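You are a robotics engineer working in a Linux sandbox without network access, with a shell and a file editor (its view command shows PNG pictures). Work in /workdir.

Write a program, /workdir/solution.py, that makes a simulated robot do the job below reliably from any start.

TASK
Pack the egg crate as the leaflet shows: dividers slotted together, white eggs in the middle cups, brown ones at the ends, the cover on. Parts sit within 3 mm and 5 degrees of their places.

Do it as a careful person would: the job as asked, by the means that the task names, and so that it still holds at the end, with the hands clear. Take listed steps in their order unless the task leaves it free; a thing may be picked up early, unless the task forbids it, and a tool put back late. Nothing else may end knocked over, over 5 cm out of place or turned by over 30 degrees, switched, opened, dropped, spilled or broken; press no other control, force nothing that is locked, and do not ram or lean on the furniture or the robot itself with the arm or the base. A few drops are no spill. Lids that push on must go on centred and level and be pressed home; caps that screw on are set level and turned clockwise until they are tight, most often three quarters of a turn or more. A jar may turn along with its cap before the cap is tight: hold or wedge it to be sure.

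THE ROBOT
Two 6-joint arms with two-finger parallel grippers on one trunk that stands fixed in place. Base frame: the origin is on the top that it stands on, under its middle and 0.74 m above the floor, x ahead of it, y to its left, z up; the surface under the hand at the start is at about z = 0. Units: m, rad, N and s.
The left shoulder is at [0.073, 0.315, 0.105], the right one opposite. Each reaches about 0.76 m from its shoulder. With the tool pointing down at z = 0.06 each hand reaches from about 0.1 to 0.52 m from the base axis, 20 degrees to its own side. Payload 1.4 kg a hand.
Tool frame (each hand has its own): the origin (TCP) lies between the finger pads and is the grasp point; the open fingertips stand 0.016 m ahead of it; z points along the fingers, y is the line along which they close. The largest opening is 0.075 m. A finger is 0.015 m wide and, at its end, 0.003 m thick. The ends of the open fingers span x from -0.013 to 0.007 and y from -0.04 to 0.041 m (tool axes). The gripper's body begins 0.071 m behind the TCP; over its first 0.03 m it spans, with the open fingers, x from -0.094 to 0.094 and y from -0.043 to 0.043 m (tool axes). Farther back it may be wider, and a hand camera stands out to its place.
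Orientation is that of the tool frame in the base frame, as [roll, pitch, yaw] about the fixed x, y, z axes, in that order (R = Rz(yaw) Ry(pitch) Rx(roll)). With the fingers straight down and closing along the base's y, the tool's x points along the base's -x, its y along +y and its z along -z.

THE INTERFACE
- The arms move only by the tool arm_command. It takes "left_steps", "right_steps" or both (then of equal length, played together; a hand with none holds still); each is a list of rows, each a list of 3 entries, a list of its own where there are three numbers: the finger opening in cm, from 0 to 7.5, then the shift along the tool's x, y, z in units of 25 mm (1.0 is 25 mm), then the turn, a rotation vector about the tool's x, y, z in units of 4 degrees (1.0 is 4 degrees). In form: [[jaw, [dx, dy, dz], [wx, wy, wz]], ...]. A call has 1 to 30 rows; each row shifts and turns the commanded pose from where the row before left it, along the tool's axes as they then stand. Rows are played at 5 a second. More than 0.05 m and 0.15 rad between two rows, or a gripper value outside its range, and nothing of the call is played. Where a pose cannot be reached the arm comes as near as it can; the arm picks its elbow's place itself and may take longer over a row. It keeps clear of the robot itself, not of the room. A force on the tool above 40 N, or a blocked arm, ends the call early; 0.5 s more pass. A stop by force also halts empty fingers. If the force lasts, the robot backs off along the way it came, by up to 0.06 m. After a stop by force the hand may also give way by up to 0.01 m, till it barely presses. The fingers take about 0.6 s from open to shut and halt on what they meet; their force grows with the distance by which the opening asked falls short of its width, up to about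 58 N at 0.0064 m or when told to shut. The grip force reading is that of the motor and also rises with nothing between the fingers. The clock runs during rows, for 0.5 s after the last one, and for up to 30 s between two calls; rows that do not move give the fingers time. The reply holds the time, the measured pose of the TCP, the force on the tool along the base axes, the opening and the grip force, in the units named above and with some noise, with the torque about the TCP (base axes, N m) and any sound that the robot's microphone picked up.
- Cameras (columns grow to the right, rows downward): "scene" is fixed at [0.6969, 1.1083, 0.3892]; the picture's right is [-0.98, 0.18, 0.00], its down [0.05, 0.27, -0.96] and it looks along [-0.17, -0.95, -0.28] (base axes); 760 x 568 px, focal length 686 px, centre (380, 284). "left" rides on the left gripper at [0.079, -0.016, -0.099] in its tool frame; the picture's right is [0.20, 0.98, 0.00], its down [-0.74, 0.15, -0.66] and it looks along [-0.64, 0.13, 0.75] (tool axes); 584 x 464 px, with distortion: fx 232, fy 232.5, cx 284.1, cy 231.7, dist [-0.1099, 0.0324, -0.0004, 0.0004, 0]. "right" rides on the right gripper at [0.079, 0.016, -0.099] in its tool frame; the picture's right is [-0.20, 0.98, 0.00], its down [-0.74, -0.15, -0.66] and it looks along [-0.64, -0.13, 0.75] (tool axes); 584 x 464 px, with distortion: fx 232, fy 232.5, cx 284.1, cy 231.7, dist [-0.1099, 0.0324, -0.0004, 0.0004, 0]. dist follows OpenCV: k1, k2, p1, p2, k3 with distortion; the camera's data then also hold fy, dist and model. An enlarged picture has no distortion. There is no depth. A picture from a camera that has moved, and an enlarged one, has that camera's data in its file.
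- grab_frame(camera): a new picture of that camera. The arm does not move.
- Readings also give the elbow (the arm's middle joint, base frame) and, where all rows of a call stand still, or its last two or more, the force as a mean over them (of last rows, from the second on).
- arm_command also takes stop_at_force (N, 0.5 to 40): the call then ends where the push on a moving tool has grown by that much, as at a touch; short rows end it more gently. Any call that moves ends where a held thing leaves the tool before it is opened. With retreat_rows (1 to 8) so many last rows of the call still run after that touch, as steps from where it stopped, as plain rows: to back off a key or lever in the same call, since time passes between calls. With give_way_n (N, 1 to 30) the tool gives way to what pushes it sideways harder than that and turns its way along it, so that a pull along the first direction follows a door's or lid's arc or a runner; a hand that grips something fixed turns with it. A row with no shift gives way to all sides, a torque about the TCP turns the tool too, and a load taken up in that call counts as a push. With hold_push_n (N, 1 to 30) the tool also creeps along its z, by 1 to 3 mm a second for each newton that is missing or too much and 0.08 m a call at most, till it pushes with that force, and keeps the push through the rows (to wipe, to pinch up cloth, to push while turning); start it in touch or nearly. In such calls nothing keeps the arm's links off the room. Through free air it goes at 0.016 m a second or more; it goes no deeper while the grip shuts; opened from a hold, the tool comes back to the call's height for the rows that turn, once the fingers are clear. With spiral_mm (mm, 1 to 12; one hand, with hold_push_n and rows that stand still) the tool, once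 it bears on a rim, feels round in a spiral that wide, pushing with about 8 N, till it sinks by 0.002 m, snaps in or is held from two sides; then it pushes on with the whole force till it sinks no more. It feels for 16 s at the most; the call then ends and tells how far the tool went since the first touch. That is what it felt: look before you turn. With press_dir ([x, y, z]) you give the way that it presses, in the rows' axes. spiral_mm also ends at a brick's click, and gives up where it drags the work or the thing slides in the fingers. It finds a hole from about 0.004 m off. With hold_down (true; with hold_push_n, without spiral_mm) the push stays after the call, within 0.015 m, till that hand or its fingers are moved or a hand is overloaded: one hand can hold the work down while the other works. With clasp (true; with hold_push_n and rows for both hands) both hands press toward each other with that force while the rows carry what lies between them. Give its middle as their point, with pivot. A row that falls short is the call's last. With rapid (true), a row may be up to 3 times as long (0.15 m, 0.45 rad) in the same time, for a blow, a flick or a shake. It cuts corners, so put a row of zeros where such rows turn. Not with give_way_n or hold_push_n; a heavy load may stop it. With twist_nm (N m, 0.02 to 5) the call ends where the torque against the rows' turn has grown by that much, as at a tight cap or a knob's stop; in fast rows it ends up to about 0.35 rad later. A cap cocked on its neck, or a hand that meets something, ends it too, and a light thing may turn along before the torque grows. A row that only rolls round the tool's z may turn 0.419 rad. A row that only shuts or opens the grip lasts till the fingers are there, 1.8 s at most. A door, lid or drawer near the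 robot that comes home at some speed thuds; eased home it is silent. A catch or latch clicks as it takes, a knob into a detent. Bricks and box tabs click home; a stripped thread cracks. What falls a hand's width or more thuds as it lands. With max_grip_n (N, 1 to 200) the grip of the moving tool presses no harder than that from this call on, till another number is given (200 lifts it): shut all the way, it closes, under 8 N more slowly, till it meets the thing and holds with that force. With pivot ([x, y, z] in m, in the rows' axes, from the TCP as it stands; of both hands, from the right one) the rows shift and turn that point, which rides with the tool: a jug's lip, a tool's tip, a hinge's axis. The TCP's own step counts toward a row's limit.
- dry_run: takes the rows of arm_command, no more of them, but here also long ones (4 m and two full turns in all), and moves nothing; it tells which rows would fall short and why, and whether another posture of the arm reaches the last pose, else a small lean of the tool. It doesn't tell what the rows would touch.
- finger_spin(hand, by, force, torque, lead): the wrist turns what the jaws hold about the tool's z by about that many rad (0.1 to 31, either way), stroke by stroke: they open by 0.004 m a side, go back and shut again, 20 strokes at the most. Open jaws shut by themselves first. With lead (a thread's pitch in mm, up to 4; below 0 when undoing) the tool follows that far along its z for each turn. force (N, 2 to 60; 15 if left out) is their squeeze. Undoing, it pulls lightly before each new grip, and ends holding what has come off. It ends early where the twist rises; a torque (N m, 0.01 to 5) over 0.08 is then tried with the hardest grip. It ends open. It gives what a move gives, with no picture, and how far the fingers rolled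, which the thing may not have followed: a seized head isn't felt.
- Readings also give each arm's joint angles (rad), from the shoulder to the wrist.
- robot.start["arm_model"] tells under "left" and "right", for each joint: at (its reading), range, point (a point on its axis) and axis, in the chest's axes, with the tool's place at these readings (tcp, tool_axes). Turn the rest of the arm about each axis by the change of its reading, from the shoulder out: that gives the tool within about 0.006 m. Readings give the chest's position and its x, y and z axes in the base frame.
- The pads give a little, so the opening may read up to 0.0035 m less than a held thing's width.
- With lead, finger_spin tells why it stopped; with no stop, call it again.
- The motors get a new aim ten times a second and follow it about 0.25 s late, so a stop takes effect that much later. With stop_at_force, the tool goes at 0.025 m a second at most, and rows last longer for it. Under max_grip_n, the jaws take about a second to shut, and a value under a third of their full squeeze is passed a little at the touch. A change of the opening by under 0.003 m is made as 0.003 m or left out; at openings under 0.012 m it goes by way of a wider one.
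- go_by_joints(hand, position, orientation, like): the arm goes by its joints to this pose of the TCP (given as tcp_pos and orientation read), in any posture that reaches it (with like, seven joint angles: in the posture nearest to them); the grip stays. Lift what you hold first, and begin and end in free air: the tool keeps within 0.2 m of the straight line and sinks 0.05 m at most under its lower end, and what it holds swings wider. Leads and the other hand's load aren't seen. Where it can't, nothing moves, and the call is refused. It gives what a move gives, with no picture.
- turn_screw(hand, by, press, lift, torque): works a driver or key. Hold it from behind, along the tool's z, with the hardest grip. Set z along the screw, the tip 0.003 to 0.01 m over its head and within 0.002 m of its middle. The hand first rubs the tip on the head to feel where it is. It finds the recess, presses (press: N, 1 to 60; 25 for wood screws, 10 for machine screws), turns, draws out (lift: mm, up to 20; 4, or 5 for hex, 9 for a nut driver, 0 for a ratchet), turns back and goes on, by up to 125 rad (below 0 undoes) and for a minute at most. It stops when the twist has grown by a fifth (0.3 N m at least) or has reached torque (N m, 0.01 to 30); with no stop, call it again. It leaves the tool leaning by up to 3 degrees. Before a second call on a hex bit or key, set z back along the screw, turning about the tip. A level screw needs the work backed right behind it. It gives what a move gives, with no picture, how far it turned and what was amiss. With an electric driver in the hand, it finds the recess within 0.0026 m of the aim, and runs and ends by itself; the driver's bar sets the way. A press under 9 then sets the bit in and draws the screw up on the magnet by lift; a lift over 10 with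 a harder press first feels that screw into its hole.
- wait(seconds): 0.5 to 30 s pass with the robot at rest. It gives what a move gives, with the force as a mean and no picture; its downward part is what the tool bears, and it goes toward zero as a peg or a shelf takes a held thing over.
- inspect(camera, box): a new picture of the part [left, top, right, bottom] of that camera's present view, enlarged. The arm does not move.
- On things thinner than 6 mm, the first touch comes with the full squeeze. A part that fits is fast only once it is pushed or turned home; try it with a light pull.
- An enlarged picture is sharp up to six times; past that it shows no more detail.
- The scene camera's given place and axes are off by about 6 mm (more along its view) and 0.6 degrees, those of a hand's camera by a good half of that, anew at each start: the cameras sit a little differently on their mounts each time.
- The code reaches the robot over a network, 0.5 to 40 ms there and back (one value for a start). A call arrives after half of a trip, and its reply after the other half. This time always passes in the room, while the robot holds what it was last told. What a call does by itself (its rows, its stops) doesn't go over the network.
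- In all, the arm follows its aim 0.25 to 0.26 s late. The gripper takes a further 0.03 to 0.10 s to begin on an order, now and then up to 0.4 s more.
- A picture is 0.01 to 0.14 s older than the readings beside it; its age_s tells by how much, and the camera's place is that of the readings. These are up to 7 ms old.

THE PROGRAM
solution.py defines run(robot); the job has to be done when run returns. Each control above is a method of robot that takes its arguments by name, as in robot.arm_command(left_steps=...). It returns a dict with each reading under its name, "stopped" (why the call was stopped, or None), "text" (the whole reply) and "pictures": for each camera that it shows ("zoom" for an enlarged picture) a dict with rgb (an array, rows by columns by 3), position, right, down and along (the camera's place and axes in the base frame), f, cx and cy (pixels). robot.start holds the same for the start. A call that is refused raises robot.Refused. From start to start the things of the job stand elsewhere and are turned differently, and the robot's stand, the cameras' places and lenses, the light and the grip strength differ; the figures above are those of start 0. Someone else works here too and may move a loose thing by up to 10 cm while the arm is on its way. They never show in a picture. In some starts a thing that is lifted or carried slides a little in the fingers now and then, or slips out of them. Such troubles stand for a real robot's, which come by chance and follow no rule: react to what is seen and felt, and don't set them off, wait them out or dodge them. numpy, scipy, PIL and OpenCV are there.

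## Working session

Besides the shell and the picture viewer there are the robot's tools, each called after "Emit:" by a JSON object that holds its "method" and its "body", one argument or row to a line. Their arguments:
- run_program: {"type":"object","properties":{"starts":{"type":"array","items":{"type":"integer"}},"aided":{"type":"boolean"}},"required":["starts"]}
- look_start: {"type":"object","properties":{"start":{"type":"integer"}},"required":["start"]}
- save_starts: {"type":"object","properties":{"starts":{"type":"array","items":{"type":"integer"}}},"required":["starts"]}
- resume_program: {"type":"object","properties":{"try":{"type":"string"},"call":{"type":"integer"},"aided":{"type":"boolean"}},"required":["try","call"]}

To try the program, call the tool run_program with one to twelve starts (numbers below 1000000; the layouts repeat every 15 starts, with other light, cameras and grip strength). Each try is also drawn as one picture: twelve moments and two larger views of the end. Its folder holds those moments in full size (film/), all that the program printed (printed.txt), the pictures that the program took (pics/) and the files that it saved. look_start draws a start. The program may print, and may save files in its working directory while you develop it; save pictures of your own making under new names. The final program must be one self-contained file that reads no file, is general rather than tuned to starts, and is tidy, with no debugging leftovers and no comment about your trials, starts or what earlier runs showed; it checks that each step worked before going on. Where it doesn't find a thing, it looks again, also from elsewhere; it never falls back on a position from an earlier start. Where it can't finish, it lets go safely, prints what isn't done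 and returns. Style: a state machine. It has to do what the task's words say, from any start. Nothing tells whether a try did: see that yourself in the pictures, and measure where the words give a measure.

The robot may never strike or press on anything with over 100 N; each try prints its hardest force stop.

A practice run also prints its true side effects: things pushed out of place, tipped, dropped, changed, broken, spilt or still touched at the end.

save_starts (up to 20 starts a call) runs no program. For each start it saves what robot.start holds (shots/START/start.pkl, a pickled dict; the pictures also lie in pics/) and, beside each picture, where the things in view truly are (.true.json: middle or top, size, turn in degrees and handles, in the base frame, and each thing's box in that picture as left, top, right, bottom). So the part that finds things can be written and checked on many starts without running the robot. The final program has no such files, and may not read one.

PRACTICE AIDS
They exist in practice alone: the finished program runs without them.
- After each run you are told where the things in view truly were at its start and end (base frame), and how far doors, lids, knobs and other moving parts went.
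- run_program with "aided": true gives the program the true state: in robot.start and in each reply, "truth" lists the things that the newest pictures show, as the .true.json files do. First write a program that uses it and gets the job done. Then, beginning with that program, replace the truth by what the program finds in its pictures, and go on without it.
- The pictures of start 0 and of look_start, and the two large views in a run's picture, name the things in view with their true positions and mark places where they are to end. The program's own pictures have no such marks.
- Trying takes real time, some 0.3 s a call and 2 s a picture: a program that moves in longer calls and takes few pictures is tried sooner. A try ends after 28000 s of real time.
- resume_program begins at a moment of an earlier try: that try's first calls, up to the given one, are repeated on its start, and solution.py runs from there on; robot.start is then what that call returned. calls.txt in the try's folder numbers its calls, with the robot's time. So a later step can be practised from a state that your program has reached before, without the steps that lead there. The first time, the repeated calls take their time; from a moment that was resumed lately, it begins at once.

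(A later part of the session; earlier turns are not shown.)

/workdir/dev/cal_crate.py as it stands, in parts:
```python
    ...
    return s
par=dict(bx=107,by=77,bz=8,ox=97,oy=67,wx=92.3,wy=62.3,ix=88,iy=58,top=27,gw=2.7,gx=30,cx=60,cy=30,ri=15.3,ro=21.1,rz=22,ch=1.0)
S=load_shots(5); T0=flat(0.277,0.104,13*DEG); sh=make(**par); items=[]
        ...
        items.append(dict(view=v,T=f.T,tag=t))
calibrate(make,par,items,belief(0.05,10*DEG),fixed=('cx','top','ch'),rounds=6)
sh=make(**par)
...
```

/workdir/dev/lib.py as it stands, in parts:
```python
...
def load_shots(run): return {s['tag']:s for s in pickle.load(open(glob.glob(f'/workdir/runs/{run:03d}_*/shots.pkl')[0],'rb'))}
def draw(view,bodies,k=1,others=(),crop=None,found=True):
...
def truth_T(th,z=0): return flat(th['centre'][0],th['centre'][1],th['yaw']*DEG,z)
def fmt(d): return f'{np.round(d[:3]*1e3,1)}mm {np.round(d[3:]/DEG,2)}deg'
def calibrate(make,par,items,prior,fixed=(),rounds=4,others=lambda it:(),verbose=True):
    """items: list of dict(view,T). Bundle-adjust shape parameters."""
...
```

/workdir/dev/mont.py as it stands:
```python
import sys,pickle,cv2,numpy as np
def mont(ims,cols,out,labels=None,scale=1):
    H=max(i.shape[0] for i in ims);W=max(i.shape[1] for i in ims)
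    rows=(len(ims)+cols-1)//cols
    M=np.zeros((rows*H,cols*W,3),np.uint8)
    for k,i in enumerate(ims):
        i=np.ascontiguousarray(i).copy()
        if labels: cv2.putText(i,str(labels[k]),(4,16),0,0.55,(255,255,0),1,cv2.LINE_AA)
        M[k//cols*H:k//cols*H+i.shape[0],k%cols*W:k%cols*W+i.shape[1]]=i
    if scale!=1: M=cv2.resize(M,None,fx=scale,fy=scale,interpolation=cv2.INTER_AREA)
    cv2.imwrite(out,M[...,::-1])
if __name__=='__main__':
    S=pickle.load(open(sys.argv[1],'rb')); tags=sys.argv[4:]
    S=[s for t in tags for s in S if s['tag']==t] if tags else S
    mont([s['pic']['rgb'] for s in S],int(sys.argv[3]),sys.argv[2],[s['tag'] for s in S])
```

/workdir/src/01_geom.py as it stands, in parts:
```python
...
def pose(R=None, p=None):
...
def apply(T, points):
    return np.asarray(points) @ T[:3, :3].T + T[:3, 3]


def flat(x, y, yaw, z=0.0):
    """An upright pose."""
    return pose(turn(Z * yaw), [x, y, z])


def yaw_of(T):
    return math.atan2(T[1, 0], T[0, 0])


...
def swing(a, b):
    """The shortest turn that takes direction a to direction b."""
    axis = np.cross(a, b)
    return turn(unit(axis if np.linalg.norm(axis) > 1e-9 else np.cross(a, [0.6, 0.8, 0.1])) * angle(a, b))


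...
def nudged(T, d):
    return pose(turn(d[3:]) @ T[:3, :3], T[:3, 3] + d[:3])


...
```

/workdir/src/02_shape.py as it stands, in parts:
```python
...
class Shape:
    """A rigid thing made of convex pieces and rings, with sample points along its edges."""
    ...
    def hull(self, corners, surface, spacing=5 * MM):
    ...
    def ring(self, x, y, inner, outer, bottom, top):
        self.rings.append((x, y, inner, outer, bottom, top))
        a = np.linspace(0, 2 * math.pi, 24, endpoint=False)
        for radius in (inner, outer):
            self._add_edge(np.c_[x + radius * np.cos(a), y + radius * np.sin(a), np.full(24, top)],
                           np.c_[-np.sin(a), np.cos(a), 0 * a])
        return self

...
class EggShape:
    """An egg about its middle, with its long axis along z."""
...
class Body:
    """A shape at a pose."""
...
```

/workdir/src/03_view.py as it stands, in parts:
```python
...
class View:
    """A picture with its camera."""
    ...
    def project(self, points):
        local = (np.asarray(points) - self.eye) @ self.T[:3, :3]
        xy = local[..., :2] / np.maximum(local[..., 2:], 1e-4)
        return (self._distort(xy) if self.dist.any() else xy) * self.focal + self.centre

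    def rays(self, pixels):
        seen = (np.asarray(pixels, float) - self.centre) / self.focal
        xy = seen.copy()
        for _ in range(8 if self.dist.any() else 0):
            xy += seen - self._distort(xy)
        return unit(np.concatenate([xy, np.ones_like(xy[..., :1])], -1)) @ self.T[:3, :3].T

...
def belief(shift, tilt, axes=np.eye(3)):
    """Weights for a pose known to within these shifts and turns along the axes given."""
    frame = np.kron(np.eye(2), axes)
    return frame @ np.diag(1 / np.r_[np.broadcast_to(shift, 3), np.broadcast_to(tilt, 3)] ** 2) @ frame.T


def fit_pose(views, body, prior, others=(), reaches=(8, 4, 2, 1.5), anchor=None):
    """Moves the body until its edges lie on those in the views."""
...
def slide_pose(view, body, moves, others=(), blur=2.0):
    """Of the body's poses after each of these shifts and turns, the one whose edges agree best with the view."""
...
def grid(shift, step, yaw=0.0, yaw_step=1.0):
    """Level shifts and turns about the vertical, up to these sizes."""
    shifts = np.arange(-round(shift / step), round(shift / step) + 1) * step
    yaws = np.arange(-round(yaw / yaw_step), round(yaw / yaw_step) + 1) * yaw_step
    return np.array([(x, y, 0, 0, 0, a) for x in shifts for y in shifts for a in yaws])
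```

View /workdir/v/a.png

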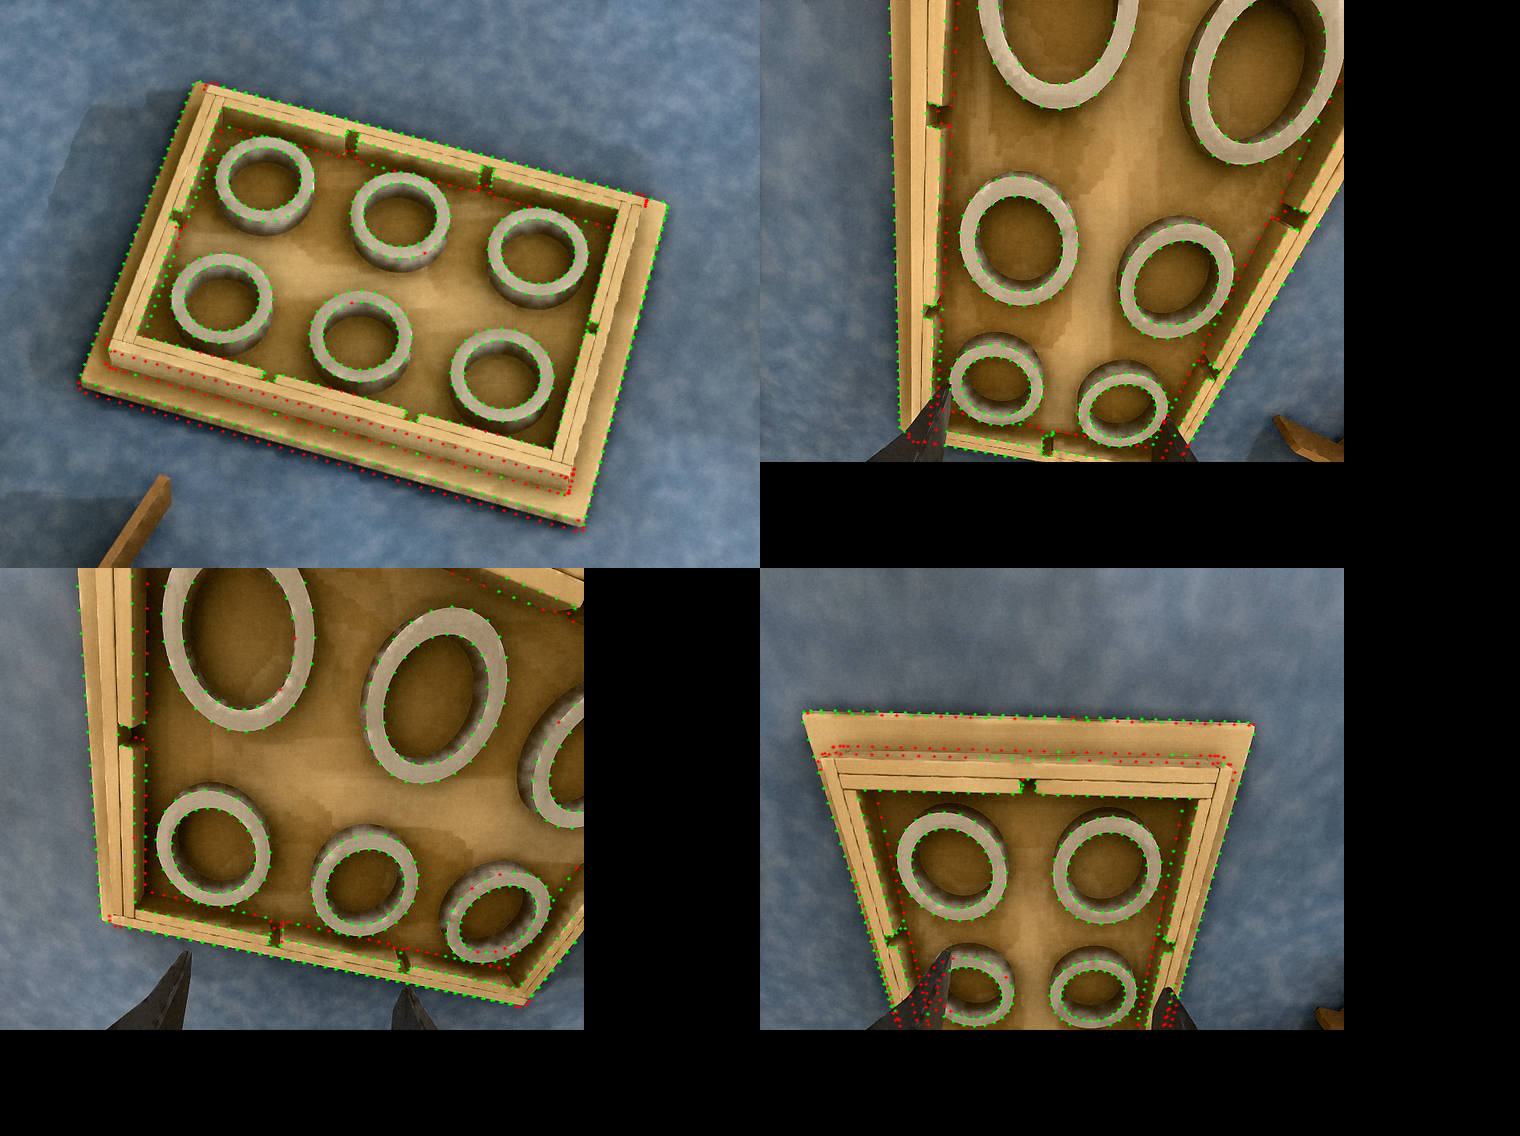

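```bash
cd /workdir; cat >> dev/lib.py <<'E'
def load_pic(path):
    d=json.load(open(path[:-4]+'.json')); d={k:(np.array(v) if isinstance(v,list) else v) for k,v in d.items()}
    d['rgb']=cv2.imread(path)[...,::-1].copy(); return d
E
python3 - <<'E'
s=open('dev/cal_crate.py').read()
s=s.replace("par=dict(bx=107,by=77,bz=8,ox=97,oy=67,wx=92.3,wy=62.3,ix=88,iy=58,top=27,gw=2.7,gx=30,cx=60,cy=30,ri=15.3,ro=21.1,rz=22,ch=1.0)","par=dict(bx=107,by=77,bz=6,ox=97.5,oy=67.5,wx=92.5,wy=62.5,ix=88,iy=58,top=22.5,gw=2.7,gx=30,cx=60,cy=30,ri=15.5,ro=21,rz=19.5,ch=0.05)")
s=s.replace("calibrate(make","v=View(load_pic('runs/003_start0/pics/002_zoom.png')); T,sc=slide_pose(v,Body(sh,flat(0.414,0.224,123*DEG)),grid(0.05,0.003,2*DEG,1*DEG),blur=3); f=fit_pose([v],Body(sh,T),belief(0.02,1*DEG),reaches=(10,8,6,4,3,2)); items.append(dict(view=v,T=f.T,tag='low'))\ncalibrate(make")
s=s.replace("fixed=('cx','top','ch')","fixed=('cx','ch')")
s=s[:s.index('mont(')]+"""
it=items[-1]; a=draw(it['view'],[Body(sh,it['T'])],4,crop=(380,300,600,460)); b=cv2.resize(it['view'].rgb[300:460,380:600],None,fx=4,fy=4,interpolation=cv2.INTER_CUBIC)
mont([a,b],2,'v/a.png')
"""
open('dev/cal_crate.py','w').write(s)
E
python3 dev/cal_crate.py | tail -18 | head -6
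```

```text
{'bx': '107.21±0.03', 'by': '77.13±0.02', 'bz': '6.62±0.04', 'ox': '97.02±0.02', 'oy': '67.04±0.02', 'wx': '92.53±0.07', 'wy': '62.51±0.04', 'ix': '88.00±0.02', 'iy': '58.04±0.02', 'top': '23.27±0.04', 'gw': '2.68±0.02', 'gx': '29.99±0.02', 'cy': '30.02±0.01', 'ri': '15.57±0.01', 'ro': '20.99±0.01', 'rz': '20.32±0.04'}
['0.90/0.34', '0.93/0.30', '0.92/0.30', '0.86/0.29', '0.85/0.26', '0.89/0.32', '0.88/0.32', '0.86/0.34', '0.85/0.37', '0.74/0.31', '0.78/0.30', '0.94/0.30', '0.88/0.26', '0.95/0.28', '0.95/0.26', '0.89/0.32']
s_crate [-0.6  2.   8.2]mm [-0.01 -0.12  0.34]deg
crate0 [ 1.6  8.5 -0.5]mm [ 0.04  0.61 -2.24]deg
crate0z [ 1.5  8.5 -0.7]mm [ 0.04  0.86 -2.25]deg
crate1 [ 2.5  8.6 -0.6]mm [ 0.16  0.84 -2.04]deg
```

View /workdir/v/a.png

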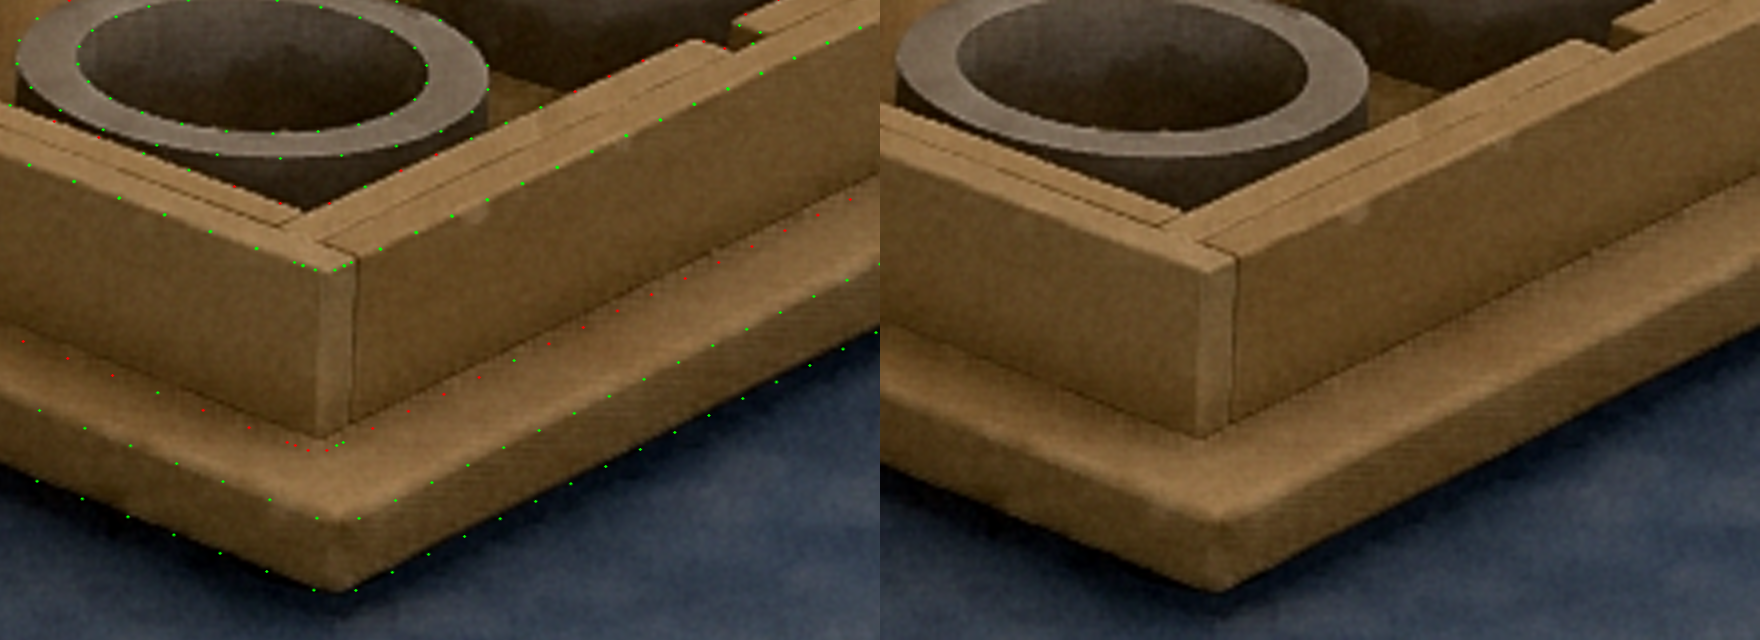

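```bash
cd /workdir; cat > dev/cal_rest.py <<'E'
exec(open('/workdir/dev/lib.py').read())
m=lambda *a: np.array(a)*MM
S=load_shots(5)
def rack(px,py,pz,bx,bw,b0,b1,bz,ll,sl,th,top,sw,sd,sx,pitch,ch):
    s=Shape(); s.box(m(-px,px),m(-py,py),m(0.5,pz),WOOD)
    for y in(-pitch,0,pitch):
        for g in(-1,1):
            for h in(-1,1): s.box(m(g*(bx-bw),g*(bx+bw)),m(y+h*b0,y+h*b1),m(pz,bz),WOOD,3*MM)
    def plate(poly,y): s.hull([m(x,y+g*th,z) for x,z in poly for g in(-1,1)],TEAK,3*MM)
    mid=6+sd
    for y in(-pitch,0):
        plate([(-sl,mid),(sl,mid),(sl,top),(-sl,top)],y)
        for g in(-1,1): plate([(g*sw,mid),(g*sw,6+ch),(g*(sw+ch),6),(g*(sl-ch),6),(g*sl,6+ch),(g*sl,mid)],y)
    plate([(-ll,6),(ll,6),(ll,mid),(-ll,mid)],pitch)
    for a,b in((-ll,-sx-sw),(-sx+sw,sx-sw),(sx+sw,ll)): plate([(a,mid),(b,mid),(b,top-ch),(b-ch,top),(a+ch,top),(a,top-ch)],pitch)
    return s
par=dict(px=38,py=66,pz=5.6,bx=17,bw=5,b0=2.5,b1=11,bz=14,ll=91.5,sl=61.5,th=2,top=32,sw=2.7,sd=13,sx=30,pitch=45,ch=2)
def start(v,sh,T0,r=0.024,tilt=3):
    T,sc=slide_pose(v,Body(sh,T0),grid(r,0.003,4*DEG,1*DEG),blur=3)
    f=fit_pose([v],Body(sh,T),belief(0.02,tilt*DEG),reaches=(10,8,6,4,3,2)); return dict(view=v,T=f.T)
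sh=rack(**par); items=[start(View(S[t]['pic']),sh,flat(0.26,0.32,-90*DEG)) for t in S if t=='s_rack' or t.startswith('rack')]
items.append(start(View(load_pic('runs/003_start0/pics/003_zoom.png')),sh,flat(0.587,0.431,-135*DEG),0.05,0.7))
calibrate(rack,par,items,belief(0.05,10*DEG),fixed=('pitch','top'),rounds=7)
sh=rack(**par); ims=[draw(items[i]['view'],[Body(sh,items[i]['T'])]) for i in(0,-1)]
def cover(ox,oy,t,wz,sz,sw,mw,hx,hy,hz):
    s=Shape()
    for g in(-1,1):
        s.box(m(-ox,ox),m(g*(oy-t),g*oy),m(0,wz),WOOD); s.box(m(g*(ox-t),g*ox),m(-oy,oy),m(0,wz),WOOD)
        s.box(m(-ox,ox),m(g*(oy-sw),g*oy),m(wz,sz),WOOD)
    s.box(m(-ox,ox),m(-mw,mw),m(wz,sz),WOOD); s.box(m(-hx,hx),m(-hy,hy),m(sz,hz),HANDLE,3*MM)
    return s
par=dict(ox=104.5,oy=74.5,t=6,wz=68,sz=73,sw=22,mw=13,hx=40,hy=8,hz=92.5)
sh=cover(**par); items=[start(View(S[t]['pic']),sh,flat(0.465,0.387,133*DEG)) for t in S if t=='s_cover' or t.startswith('cover')]
items.append(start(View(load_pic('runs/003_start0/pics/004_zoom.png')),sh,flat(0.762,0.174,-95*DEG),0.05,0.7))
calibrate(cover,par,items,belief(0.05,10*DEG),fixed=('ox',),rounds=7)
sh=cover(**par); ims+=[draw(items[i]['view'],[Body(sh,items[i]['T'])]) for i in(0,-1)]
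mont(ims,2,'v/a.png')
E
python3 dev/cal_rest.py
```

```text
{'px': '40.14±0.02', 'py': '65.15±0.02', 'pz': '5.63±0.04', 'bx': '17.97±0.02', 'bw': '5.76±0.02', 'b0': '3.42±0.02', 'b1': '10.86±0.02', 'bz': '13.75±0.04', 'll': '91.29±0.04', 'sl': '61.23±0.03', 'th': '2.06±0.01', 'sw': '2.59±0.03', 'sd': '12.23±0.13', 'sx': '29.93±0.04', 'ch': '2.63±0.05'}
['0.65/0.42', '0.73/0.42', '0.72/0.41', '0.75/0.41', '0.72/0.41', '0.71/0.40', '0.76/0.41', '0.64/0.41', '0.72/0.43', '0.81/0.46']
{'oy': '74.45±0.04', 't': '6.43±0.05', 'wz': '66.24±0.09', 'sz': '71.02±0.10', 'sw': '22.04±0.03', 'mw': '13.42±0.03', 'hx': '38.57±0.10', 'hy': '6.94±0.04', 'hz': '90.50±0.13'}
['0.61/0.50', '0.67/0.39', '0.79/0.46', '0.68/0.41', '0.55/0.43']
```

View /workdir/v/a.png

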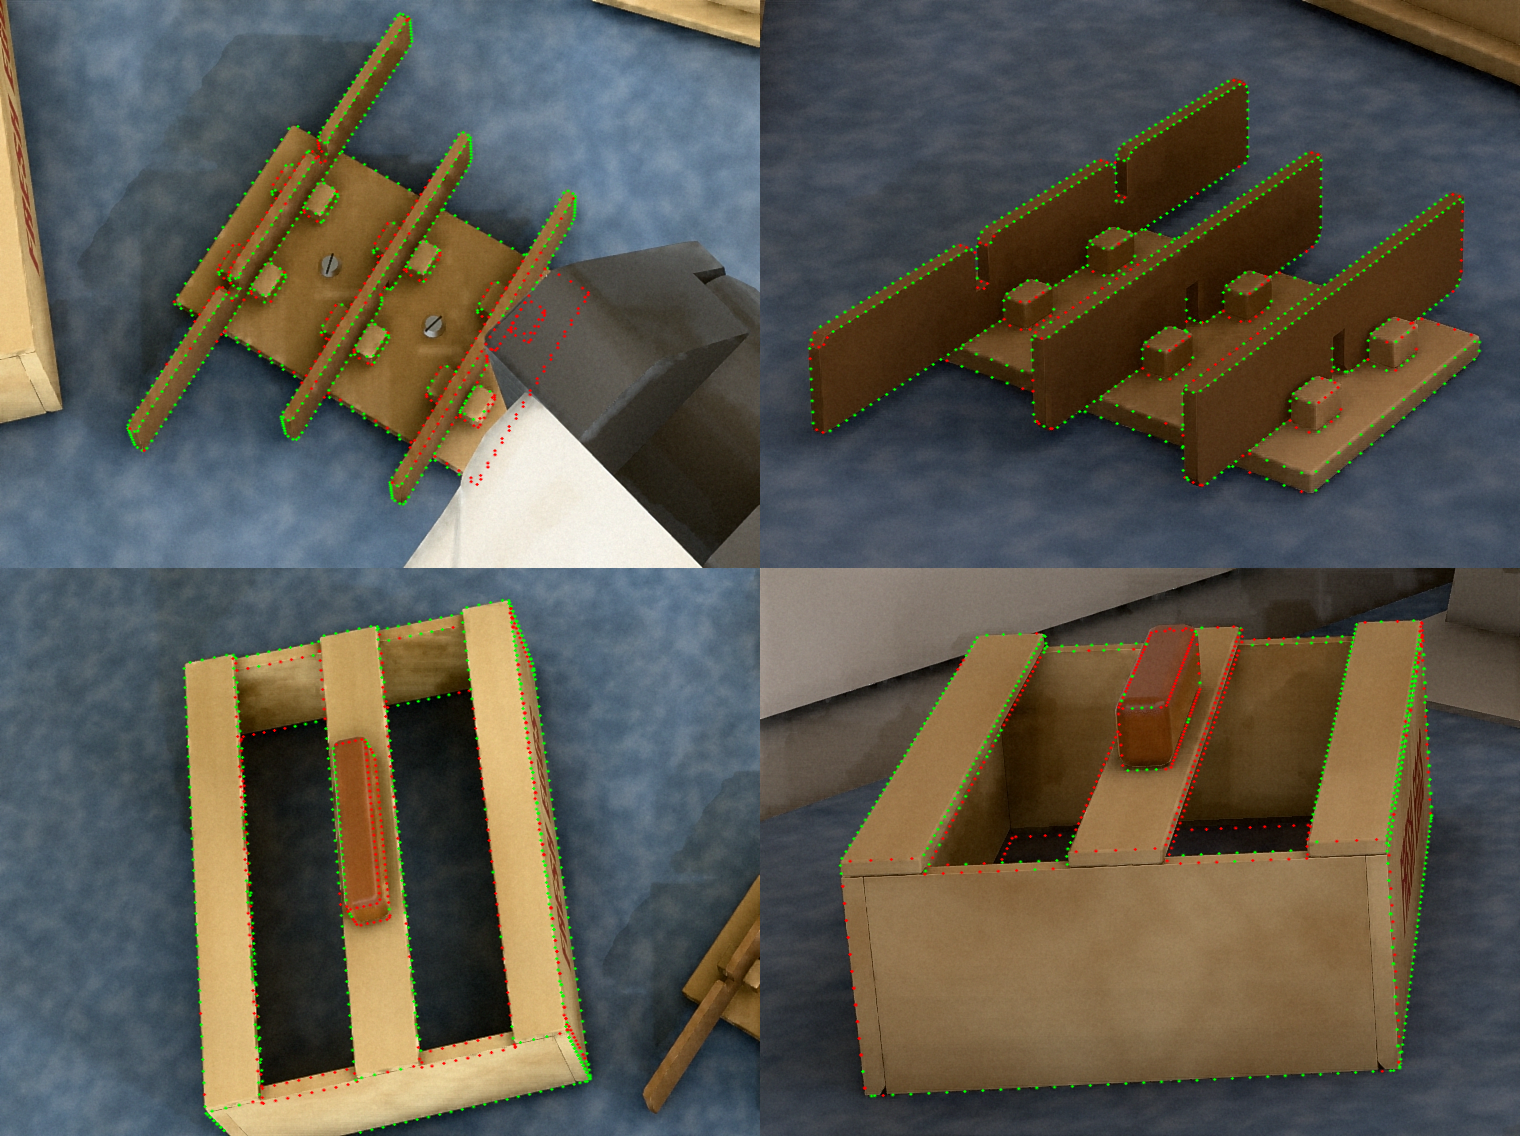

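```bash
cd /workdir; cat > dev/cal_rest2.py <<'E'
exec(open('/workdir/dev/lib.py').read())
m=lambda *a: np.array(a)*MM
S=load_shots(5)
def start(v,sh,T0,r=0.024,tilt=3,others=()):
    T,sc=slide_pose(v,Body(sh,T0),grid(r,0.003,4*DEG,1*DEG),blur=3)
    f=fit_pose([v],Body(sh,T),belief(0.02,tilt*DEG),reaches=(10,8,6,4,3,2)); return dict(view=v,T=f.T)
def cover(ox,oy,t,wz,sz,sw,mw,hx,hy,hz,ch,r):
    s=Shape()
    for g in(-1,1):
        s.hull([m(x,g*y,z) for x in(-ox,ox) for y,z in((oy,0),(oy,wz),(oy-t,wz),(oy-t,ch),(oy-2,0))],WOOD)
        s.hull([m(g*x,y,z) for y in(-oy,oy) for x,z in((ox,0),(ox,wz),(ox-t,wz),(ox-t,ch),(ox-2,0))],WOOD)
        s.box(m(-ox,ox),m(g*(oy-sw),g*oy),m(wz,sz),WOOD)
    s.box(m(-ox,ox),m(-mw,mw),m(wz,sz),WOOD); s.box(m(-hx,hx),m(-hy,hy),m(sz,hz),HANDLE,3*MM)
    return s
par=dict(ox=104.5,oy=74.5,t=6,wz=68,sz=73,sw=22,mw=13,hx=39.5,hy=7.6,hz=92.3,ch=4,r=0)
sh=cover(**par); items=[start(View(S[t]['pic']),sh,flat(0.465,0.387,133*DEG)) for t in S if t=='s_cover' or t.startswith('cover')]
items.append(start(View(load_pic('runs/003_start0/pics/004_zoom.png')),sh,flat(0.762,0.174,-95*DEG),0.05,0.7))
for s_ in (2,4,5,6,11,12,13,14):
    d=pickle.load(open(f'shots/{s_}/start.pkl','rb')); th=[t for t in json.load(open(f'shots/{s_}/pics/000_scene.true.json'))['things'] if t['name']=='crate cover'][0]
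    items.append(start(View(d['pictures']['scene']),sh,truth_T(th),0.05,0.7))
calibrate(cover,par,items,belief(0.05,10*DEG),fixed=('ox','r'),rounds=7)
sh=cover(**par); ims=[draw(items[i]['view'],[Body(sh,items[i]['T'])]) for i in(0,4)]
for it in items: print(fmt(gap(flat(*it['T'][:2,3],yaw_of(it['T'])),it['T'])))
def board(bx,by,bz,cx,cy,ri,ro,rz):
    s=Shape(); s.box(m(-bx,bx),m(-by,by),m(0.5,bz),WOOD)
    for x in(-cx,0,cx):
        for g in(-1,1): s.ring(*m(x,g*cy,ri,ro,bz,rz))
    return s
bp=dict(bx=113,by=74,bz=5.6,cx=78,cy=39,ri=15.5,ro=21,rz=19)
sh=board(**bp)
def eggs(T,miss=()): return [Body(EggShape(BROWN),T@pose(p=m(x,y,38))) for k,(x,y) in enumerate([(x,y) for x in(-78,0,78) for y in(-39,39)]) if k not in miss]
items=[start(View(S['s_eggs']['pic']),sh,flat(0.3,-0.24,-90*DEG),0.03,0.7),start(View(load_pic('runs/003_start0/pics/005_zoom.png')),sh,flat(0.2193,0.007,-135*DEG),0.06,0.7)]
items[0]['miss']=(3,5); items[1]['miss']=()
calibrate(board,bp,items,belief(0.05,10*DEG),fixed=('cx',),rounds=7,others=lambda it:eggs(it['T'],it['miss']))
sh=board(**bp)
ims+=[draw(it['view'],[Body(sh,it['T'])]+eggs(it['T'],it['miss'])) for it in items]
mont(ims,2,'v/a.png')
pickle.dump(items[1]['T'],open('v/boardT.pkl','wb'))
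E
python3 dev/cal_rest2.py
```

```text
{'oy': '74.42±0.04', 't': '6.67±0.06', 'wz': '66.80±0.06', 'sz': '71.25±0.07', 'sw': '22.35±0.03', 'mw': '13.56±0.03', 'hx': '38.55±0.07', 'hy': '6.64±0.03', 'hz': '90.91±0.10', 'ch': '2.58±0.14'}
['0.64/0.49', '0.70/0.43', '0.82/0.41', '0.75/0.40', '0.50/0.43', '0.79/0.46', '0.71/0.41', '0.67/0.41', '0.76/0.40', '0.89/0.44', '0.66/0.43', '0.64/0.40', '0.63/0.41']
[0.  0.  7.1]mm [-0.25  0.11 -0.  ]deg
[ 0.   0.  -8.2]mm [-0.    1.6   0.01]deg
[ 0.   0.  -6.9]mm [0.69 1.4  0.01]deg
[ 0.   0.  -5.7]mm [0.25 1.52 0.01]deg
[0.  0.  5.3]mm [-0.82  0.31 -0.  ]deg
[ 0.   0.  10.6]mm [ 0.07  0.27 -0.  ]deg
[0.  0.  4.5]mm [-0.12 -0.32 -0.  ]deg
[0.  0.  1.8]mm [ 0.21  0.56 -0.  ]deg
[0.  0.  9.5]mm [ 0.29 -0.23 -0.  ]deg
[0.  0.  7.7]mm [ 0.35 -0.3   0.  ]deg
[0.  0.  1.7]mm [ 1.44 -0.14 -0.  ]deg
[ 0.   0.  -1.5]mm [ 0.42 -0.2   0.  ]deg
[0.  0.  1.1]mm [-0.05 -0.31  0.  ]deg
{'bx': '115.01±0.19', 'by': '71.23±0.27', 'bz': '6.08±0.05', 'cy': '38.75±0.13', 'ri': '15.29±0.07', 'ro': '20.87±0.08', 'rz': '19.34±0.19'}
['0.79/0.31', '0.60/0.34']
```

View /workdir/v/a.png

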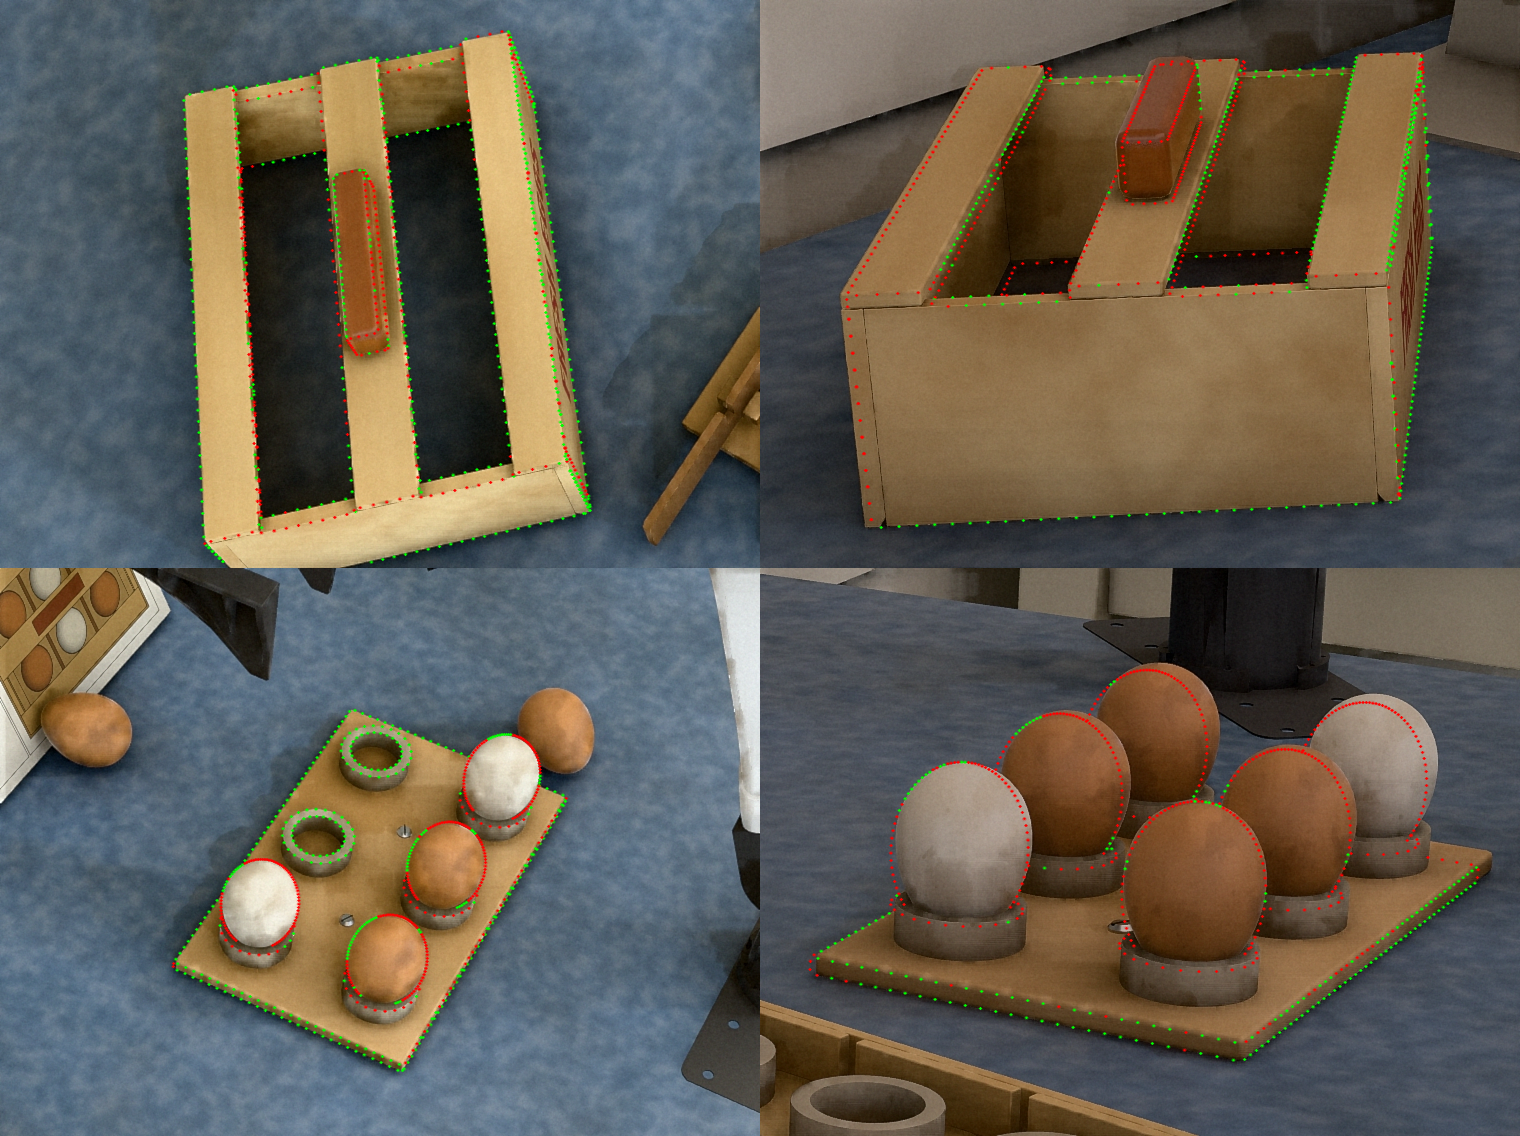

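```bash
cd /workdir; cat > dev/cal3.py <<'E'
exec(open('/workdir/dev/lib.py').read())
from scipy.optimize import least_squares
m=lambda *a: np.array(a)*MM
S=load_shots(5)
v1=View(load_pic('runs/003_start0/pics/004_zoom.png')); v2=View(S['s_cover']['pic'])
def res(x):
    wz,sz,sw,mw=x[12:16]; ox,oy=104.5,74.5
    T1=nudged(flat(0.762,0.174,-95*DEG),x[:6]); T2=nudged(flat(0.465,0.387,133*DEG),x[6:12])
    P=[(-ox,oy,0),(-ox,-oy,0),(-ox,oy,wz),(-ox,-oy,wz),(-ox,oy,sz),(-ox,-oy,sz),(ox,oy,sz),(ox,-oy,sz),(-ox,oy-sw,sz),(-ox,sw-oy,sz),(-ox,mw,sz),(-ox,-mw,sz),(ox,oy-sw,sz),(ox,sw-oy,sz)]
    U=[(105,526),(639,501),(82,308),(627,287),(80,294),(626,272),(219,67),(661,53),(162,289),(548,274),(309,282),(404,280),(283,65),(597,55)]
    r=(v1.project(apply(T1,np.array(P)*MM))-U).ravel()
    P=[(-ox,-oy,sz),(-ox,oy,sz),(ox,-oy,sz),(ox,oy,sz),(-ox,sw-oy,sz),(-ox,oy-sw,sz),(-ox,-mw,sz),(-ox,mw,sz),(ox,oy,0)]
    U=[(185,95),(508,32),(205,538),(563,463),(234,86),(462,40),(320,68),(376,58),(590,511)]
    return np.r_[r,(v2.project(apply(T2,np.array(P)*MM))-U).ravel()]
o=least_squares(res,np.r_[np.zeros(12),68,73,22,13]); print(o.x,o.fun.round(1))
T1=nudged(flat(0.762,0.174,-95*DEG),o.x[:6]); T2=nudged(flat(0.465,0.387,133*DEG),o.x[6:12])
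def cover(ox,oy,t,wz,sz,sw,mw,hx,hy,hz,ch):
    s=Shape()
    for g in(-1,1):
        s.hull([m(x,g*y,z) for x in(-ox,ox) for y,z in((oy,0),(oy,wz),(oy-t,wz),(oy-t,ch),(oy-2,0))],WOOD)
        s.hull([m(g*x,y,z) for y in(-oy,oy) for x,z in((ox,0),(ox,wz),(ox-t,wz),(ox-t,ch),(ox-2,0))],WOOD)
        s.box(m(-ox,ox),m(g*(oy-sw),g*oy),m(wz,sz),WOOD)
    s.box(m(-ox,ox),m(-mw,mw),m(wz,sz),WOOD); s.box(m(-hx,hx),m(-hy,hy),m(sz,hz),HANDLE,3*MM)
    return s
wz,sz,sw,mw=o.x[12:16]
sh=cover(104.5,74.5,6,wz,sz,sw,mw,40,8,93,2.5)
ims=[draw(v1,[Body(sh,T1)]),draw(v2,[Body(sh,T2)])]
# eggs
v=View(load_pic('runs/003_start0/pics/005_zoom.png')); items=[]
par=dict(radius=21.5,half=28.5,taper=3,full=0)
mk=lambda radius,half,taper,full: EggShape(BROWN,radius*MM,half*MM,taper/30,full/30)
def at(v,u,d): return pose(p=v.eye+v.rays(np.array(u,float))*d)
for u,p in(((435,316),(0.247,0.09,0.038)),((307,223),(0.247,-0.021,0.038))):
    items.append(dict(view=v,T=at(v,u,np.linalg.norm(np.array(p)-v.eye))))
v=View(S['s_egg1']['pic']); vv=View(S['s_eggs']['pic'])
for yaw in(99,-81):
    T=at(vv,(556,163),np.linalg.norm(np.array([0.251,-0.388,0.021])-vv.eye)); T[:3,:3]=swing(Z,[math.cos((yaw+40)*DEG),math.sin((yaw+40)*DEG),0])
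    f=fit_pose([vv],Body(mk(**par),T),belief(0.01,30*DEG),reaches=(10,8,6,4,3,2)); print(yaw,f.support,f.misfit,f.T[:3,2])
for it in items: it['T']=fit_pose([it['view']],Body(mk(**par),it['T']),belief(0.003,0.5*DEG),reaches=(10,8,6,4)).T
calibrate(mk,par,items,belief(0.003,0.5*DEG),rounds=7)
ims.append(draw(items[0]['view'],[Body(mk(**par),it['T']) for it in items])); ims.append(v.rgb)
mont(ims,2,'v/a.png')
for s in range(15):
    for t in json.load(open(f'shots/{s}/pics/000_scene.true.json'))['things']:
        if 'egg' in t['name'] and t['centre'][2]<0.035 and 'crate' not in t['name']: print(s,t)
E
python3 dev/cal3.py
```

```text
[ 0.005 -0.014  0.009 -0.009  0.001  0.017  0.001  0.001  0.    -0.01  -0.001  0.    66.107 70.78  21.765 12.941] [ 0.4  0.1 -0.4  0.2  0.3  0.2  0.3 -0.3  0.6 -1.5  0.5 -0.8 -0.9  0.   0.   0.  -0.4  0.3 -0.   0.3 -0.5  1.6 -0.7 -0.1  0.6 -0.1  0.1  0.   0.9 -0.   0.3 -0.4 -0.6
  2.2  0.6 -1.4 -0.3 -0.4 -0.1  0.7  0.4  0.5  0.4 -0.5 -1.6 -0.7]
99 0.5625 0.7533372823978903 [-0.671  0.739 -0.063]
-81 0.90625 0.34131987226042615 [ 0.746 -0.651  0.142]
{'radius': '20.96±0.12', 'half': '27.73±0.61', 'taper': '2.94±1.01', 'full': '0.27±0.93'}
['0.17/0.42', '0.36/0.26']
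3 {'name': 'brown hen egg', 'centre': [0.03, -0.159, 0.021], 'size': [0.043, 0.043, 0.057], 'yaw': -45.0, 'tilt': 84, 'foot_top_z': [-0.007, 0.049], 'box': [523, 229, 542, 247]}
5 {'name': 'brown hen egg', 'centre': [0.116, -0.074, 0.028], 'size': [0.043, 0.043, 0.057], 'yaw': -152.0, 'tilt': 0, 'foot_top_z': [0.0, 0.057], 'box': [491, 237, 511, 261]}
5 {'name': 'brown hen egg', 'centre': [0.194, 0.213, 0.028], 'size': [0.043, 0.043, 0.057], 'yaw': 50.0, 'tilt': 0, 'foot_top_z': [0.0, 0.057], 'box': [501, 293, 527, 325]}
6 {'name': 'brown hen egg', 'centre': [0.264, 0.327, 0.028], 'size': [0.043, 0.043, 0.057], 'yaw': 132.0, 'tilt': 0, 'foot_top_z': [0.0, 0.057], 'box': [478, 332, 503, 364]}
8 {'name': 'brown hen egg', 'centre': [0.499, -0.245, 0.022], 'size': [0.043, 0.043, 0.057], 'yaw': 99.0, 'tilt': 101, 'foot_top_z': [-0.009, 0.054], 'box': [377, 149, 404, 171]}
8 {'name': 'brown hen egg', 'centre': [0.251, -0.388, 0.021], 'size': [0.043, 0.043, 0.057], 'yaw': -92.0, 'tilt': 84, 'foot_top_z': [-0.006, 0.048], 'box': [517, 147, 540, 173]}
9 {'name': 'brown hen egg', 'centre': [0.332, 0.161, 0.023], 'size': [0.043, 0.043, 0.057], 'yaw': -90.0, 'tilt': 113, 'foot_top_z': [-0.015, 0.062], 'box': [403, 348, 428, 376]}
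10 {'name': 'brown hen egg', 'centre': [0.195, -0.168, 0.021], 'size': [0.043, 0.043, 0.057], 'yaw': -12.0, 'tilt': 84, 'foot_top_z': [-0.01, 0.052], 'box': [484, 235, 504, 255]}
12 {'name': 'brown hen egg', 'centre': [0.116, -0.125, 0.028], 'size': [0.043, 0.043, 0.057], 'yaw': -101.0, 'tilt': 0, 'foot_top_z': [0.0, 0.057], 'box': [479, 238, 499, 263]}
13 {'name': 'brown hen egg', 'centre': [0.253, -0.202, 0.028], 'size': [0.043, 0.043, 0.057], 'yaw': -48.0, 'tilt': 0, 'foot_top_z': [0.0, 0.057], 'box': [379, 229, 399, 255]}
14 {'name': 'brown hen egg', 'centre': [-0.001, -0.133, 0.021], 'size': [0.043, 0.043, 0.057], 'yaw': -131.0, 'tilt': 76, 'foot_top_z': [-0.007, 0.049], 'box': [516, 247, 535, 263]}
14 {'name': 'brown hen egg', 'centre': [0.243, 0.188, 0.021], 'size': [0.043, 0.043, 0.057], 'yaw': 21.0, 'tilt': 84, 'foot_top_z': [-0.008, 0.051], 'box': [487, 302, 516, 326]}
```

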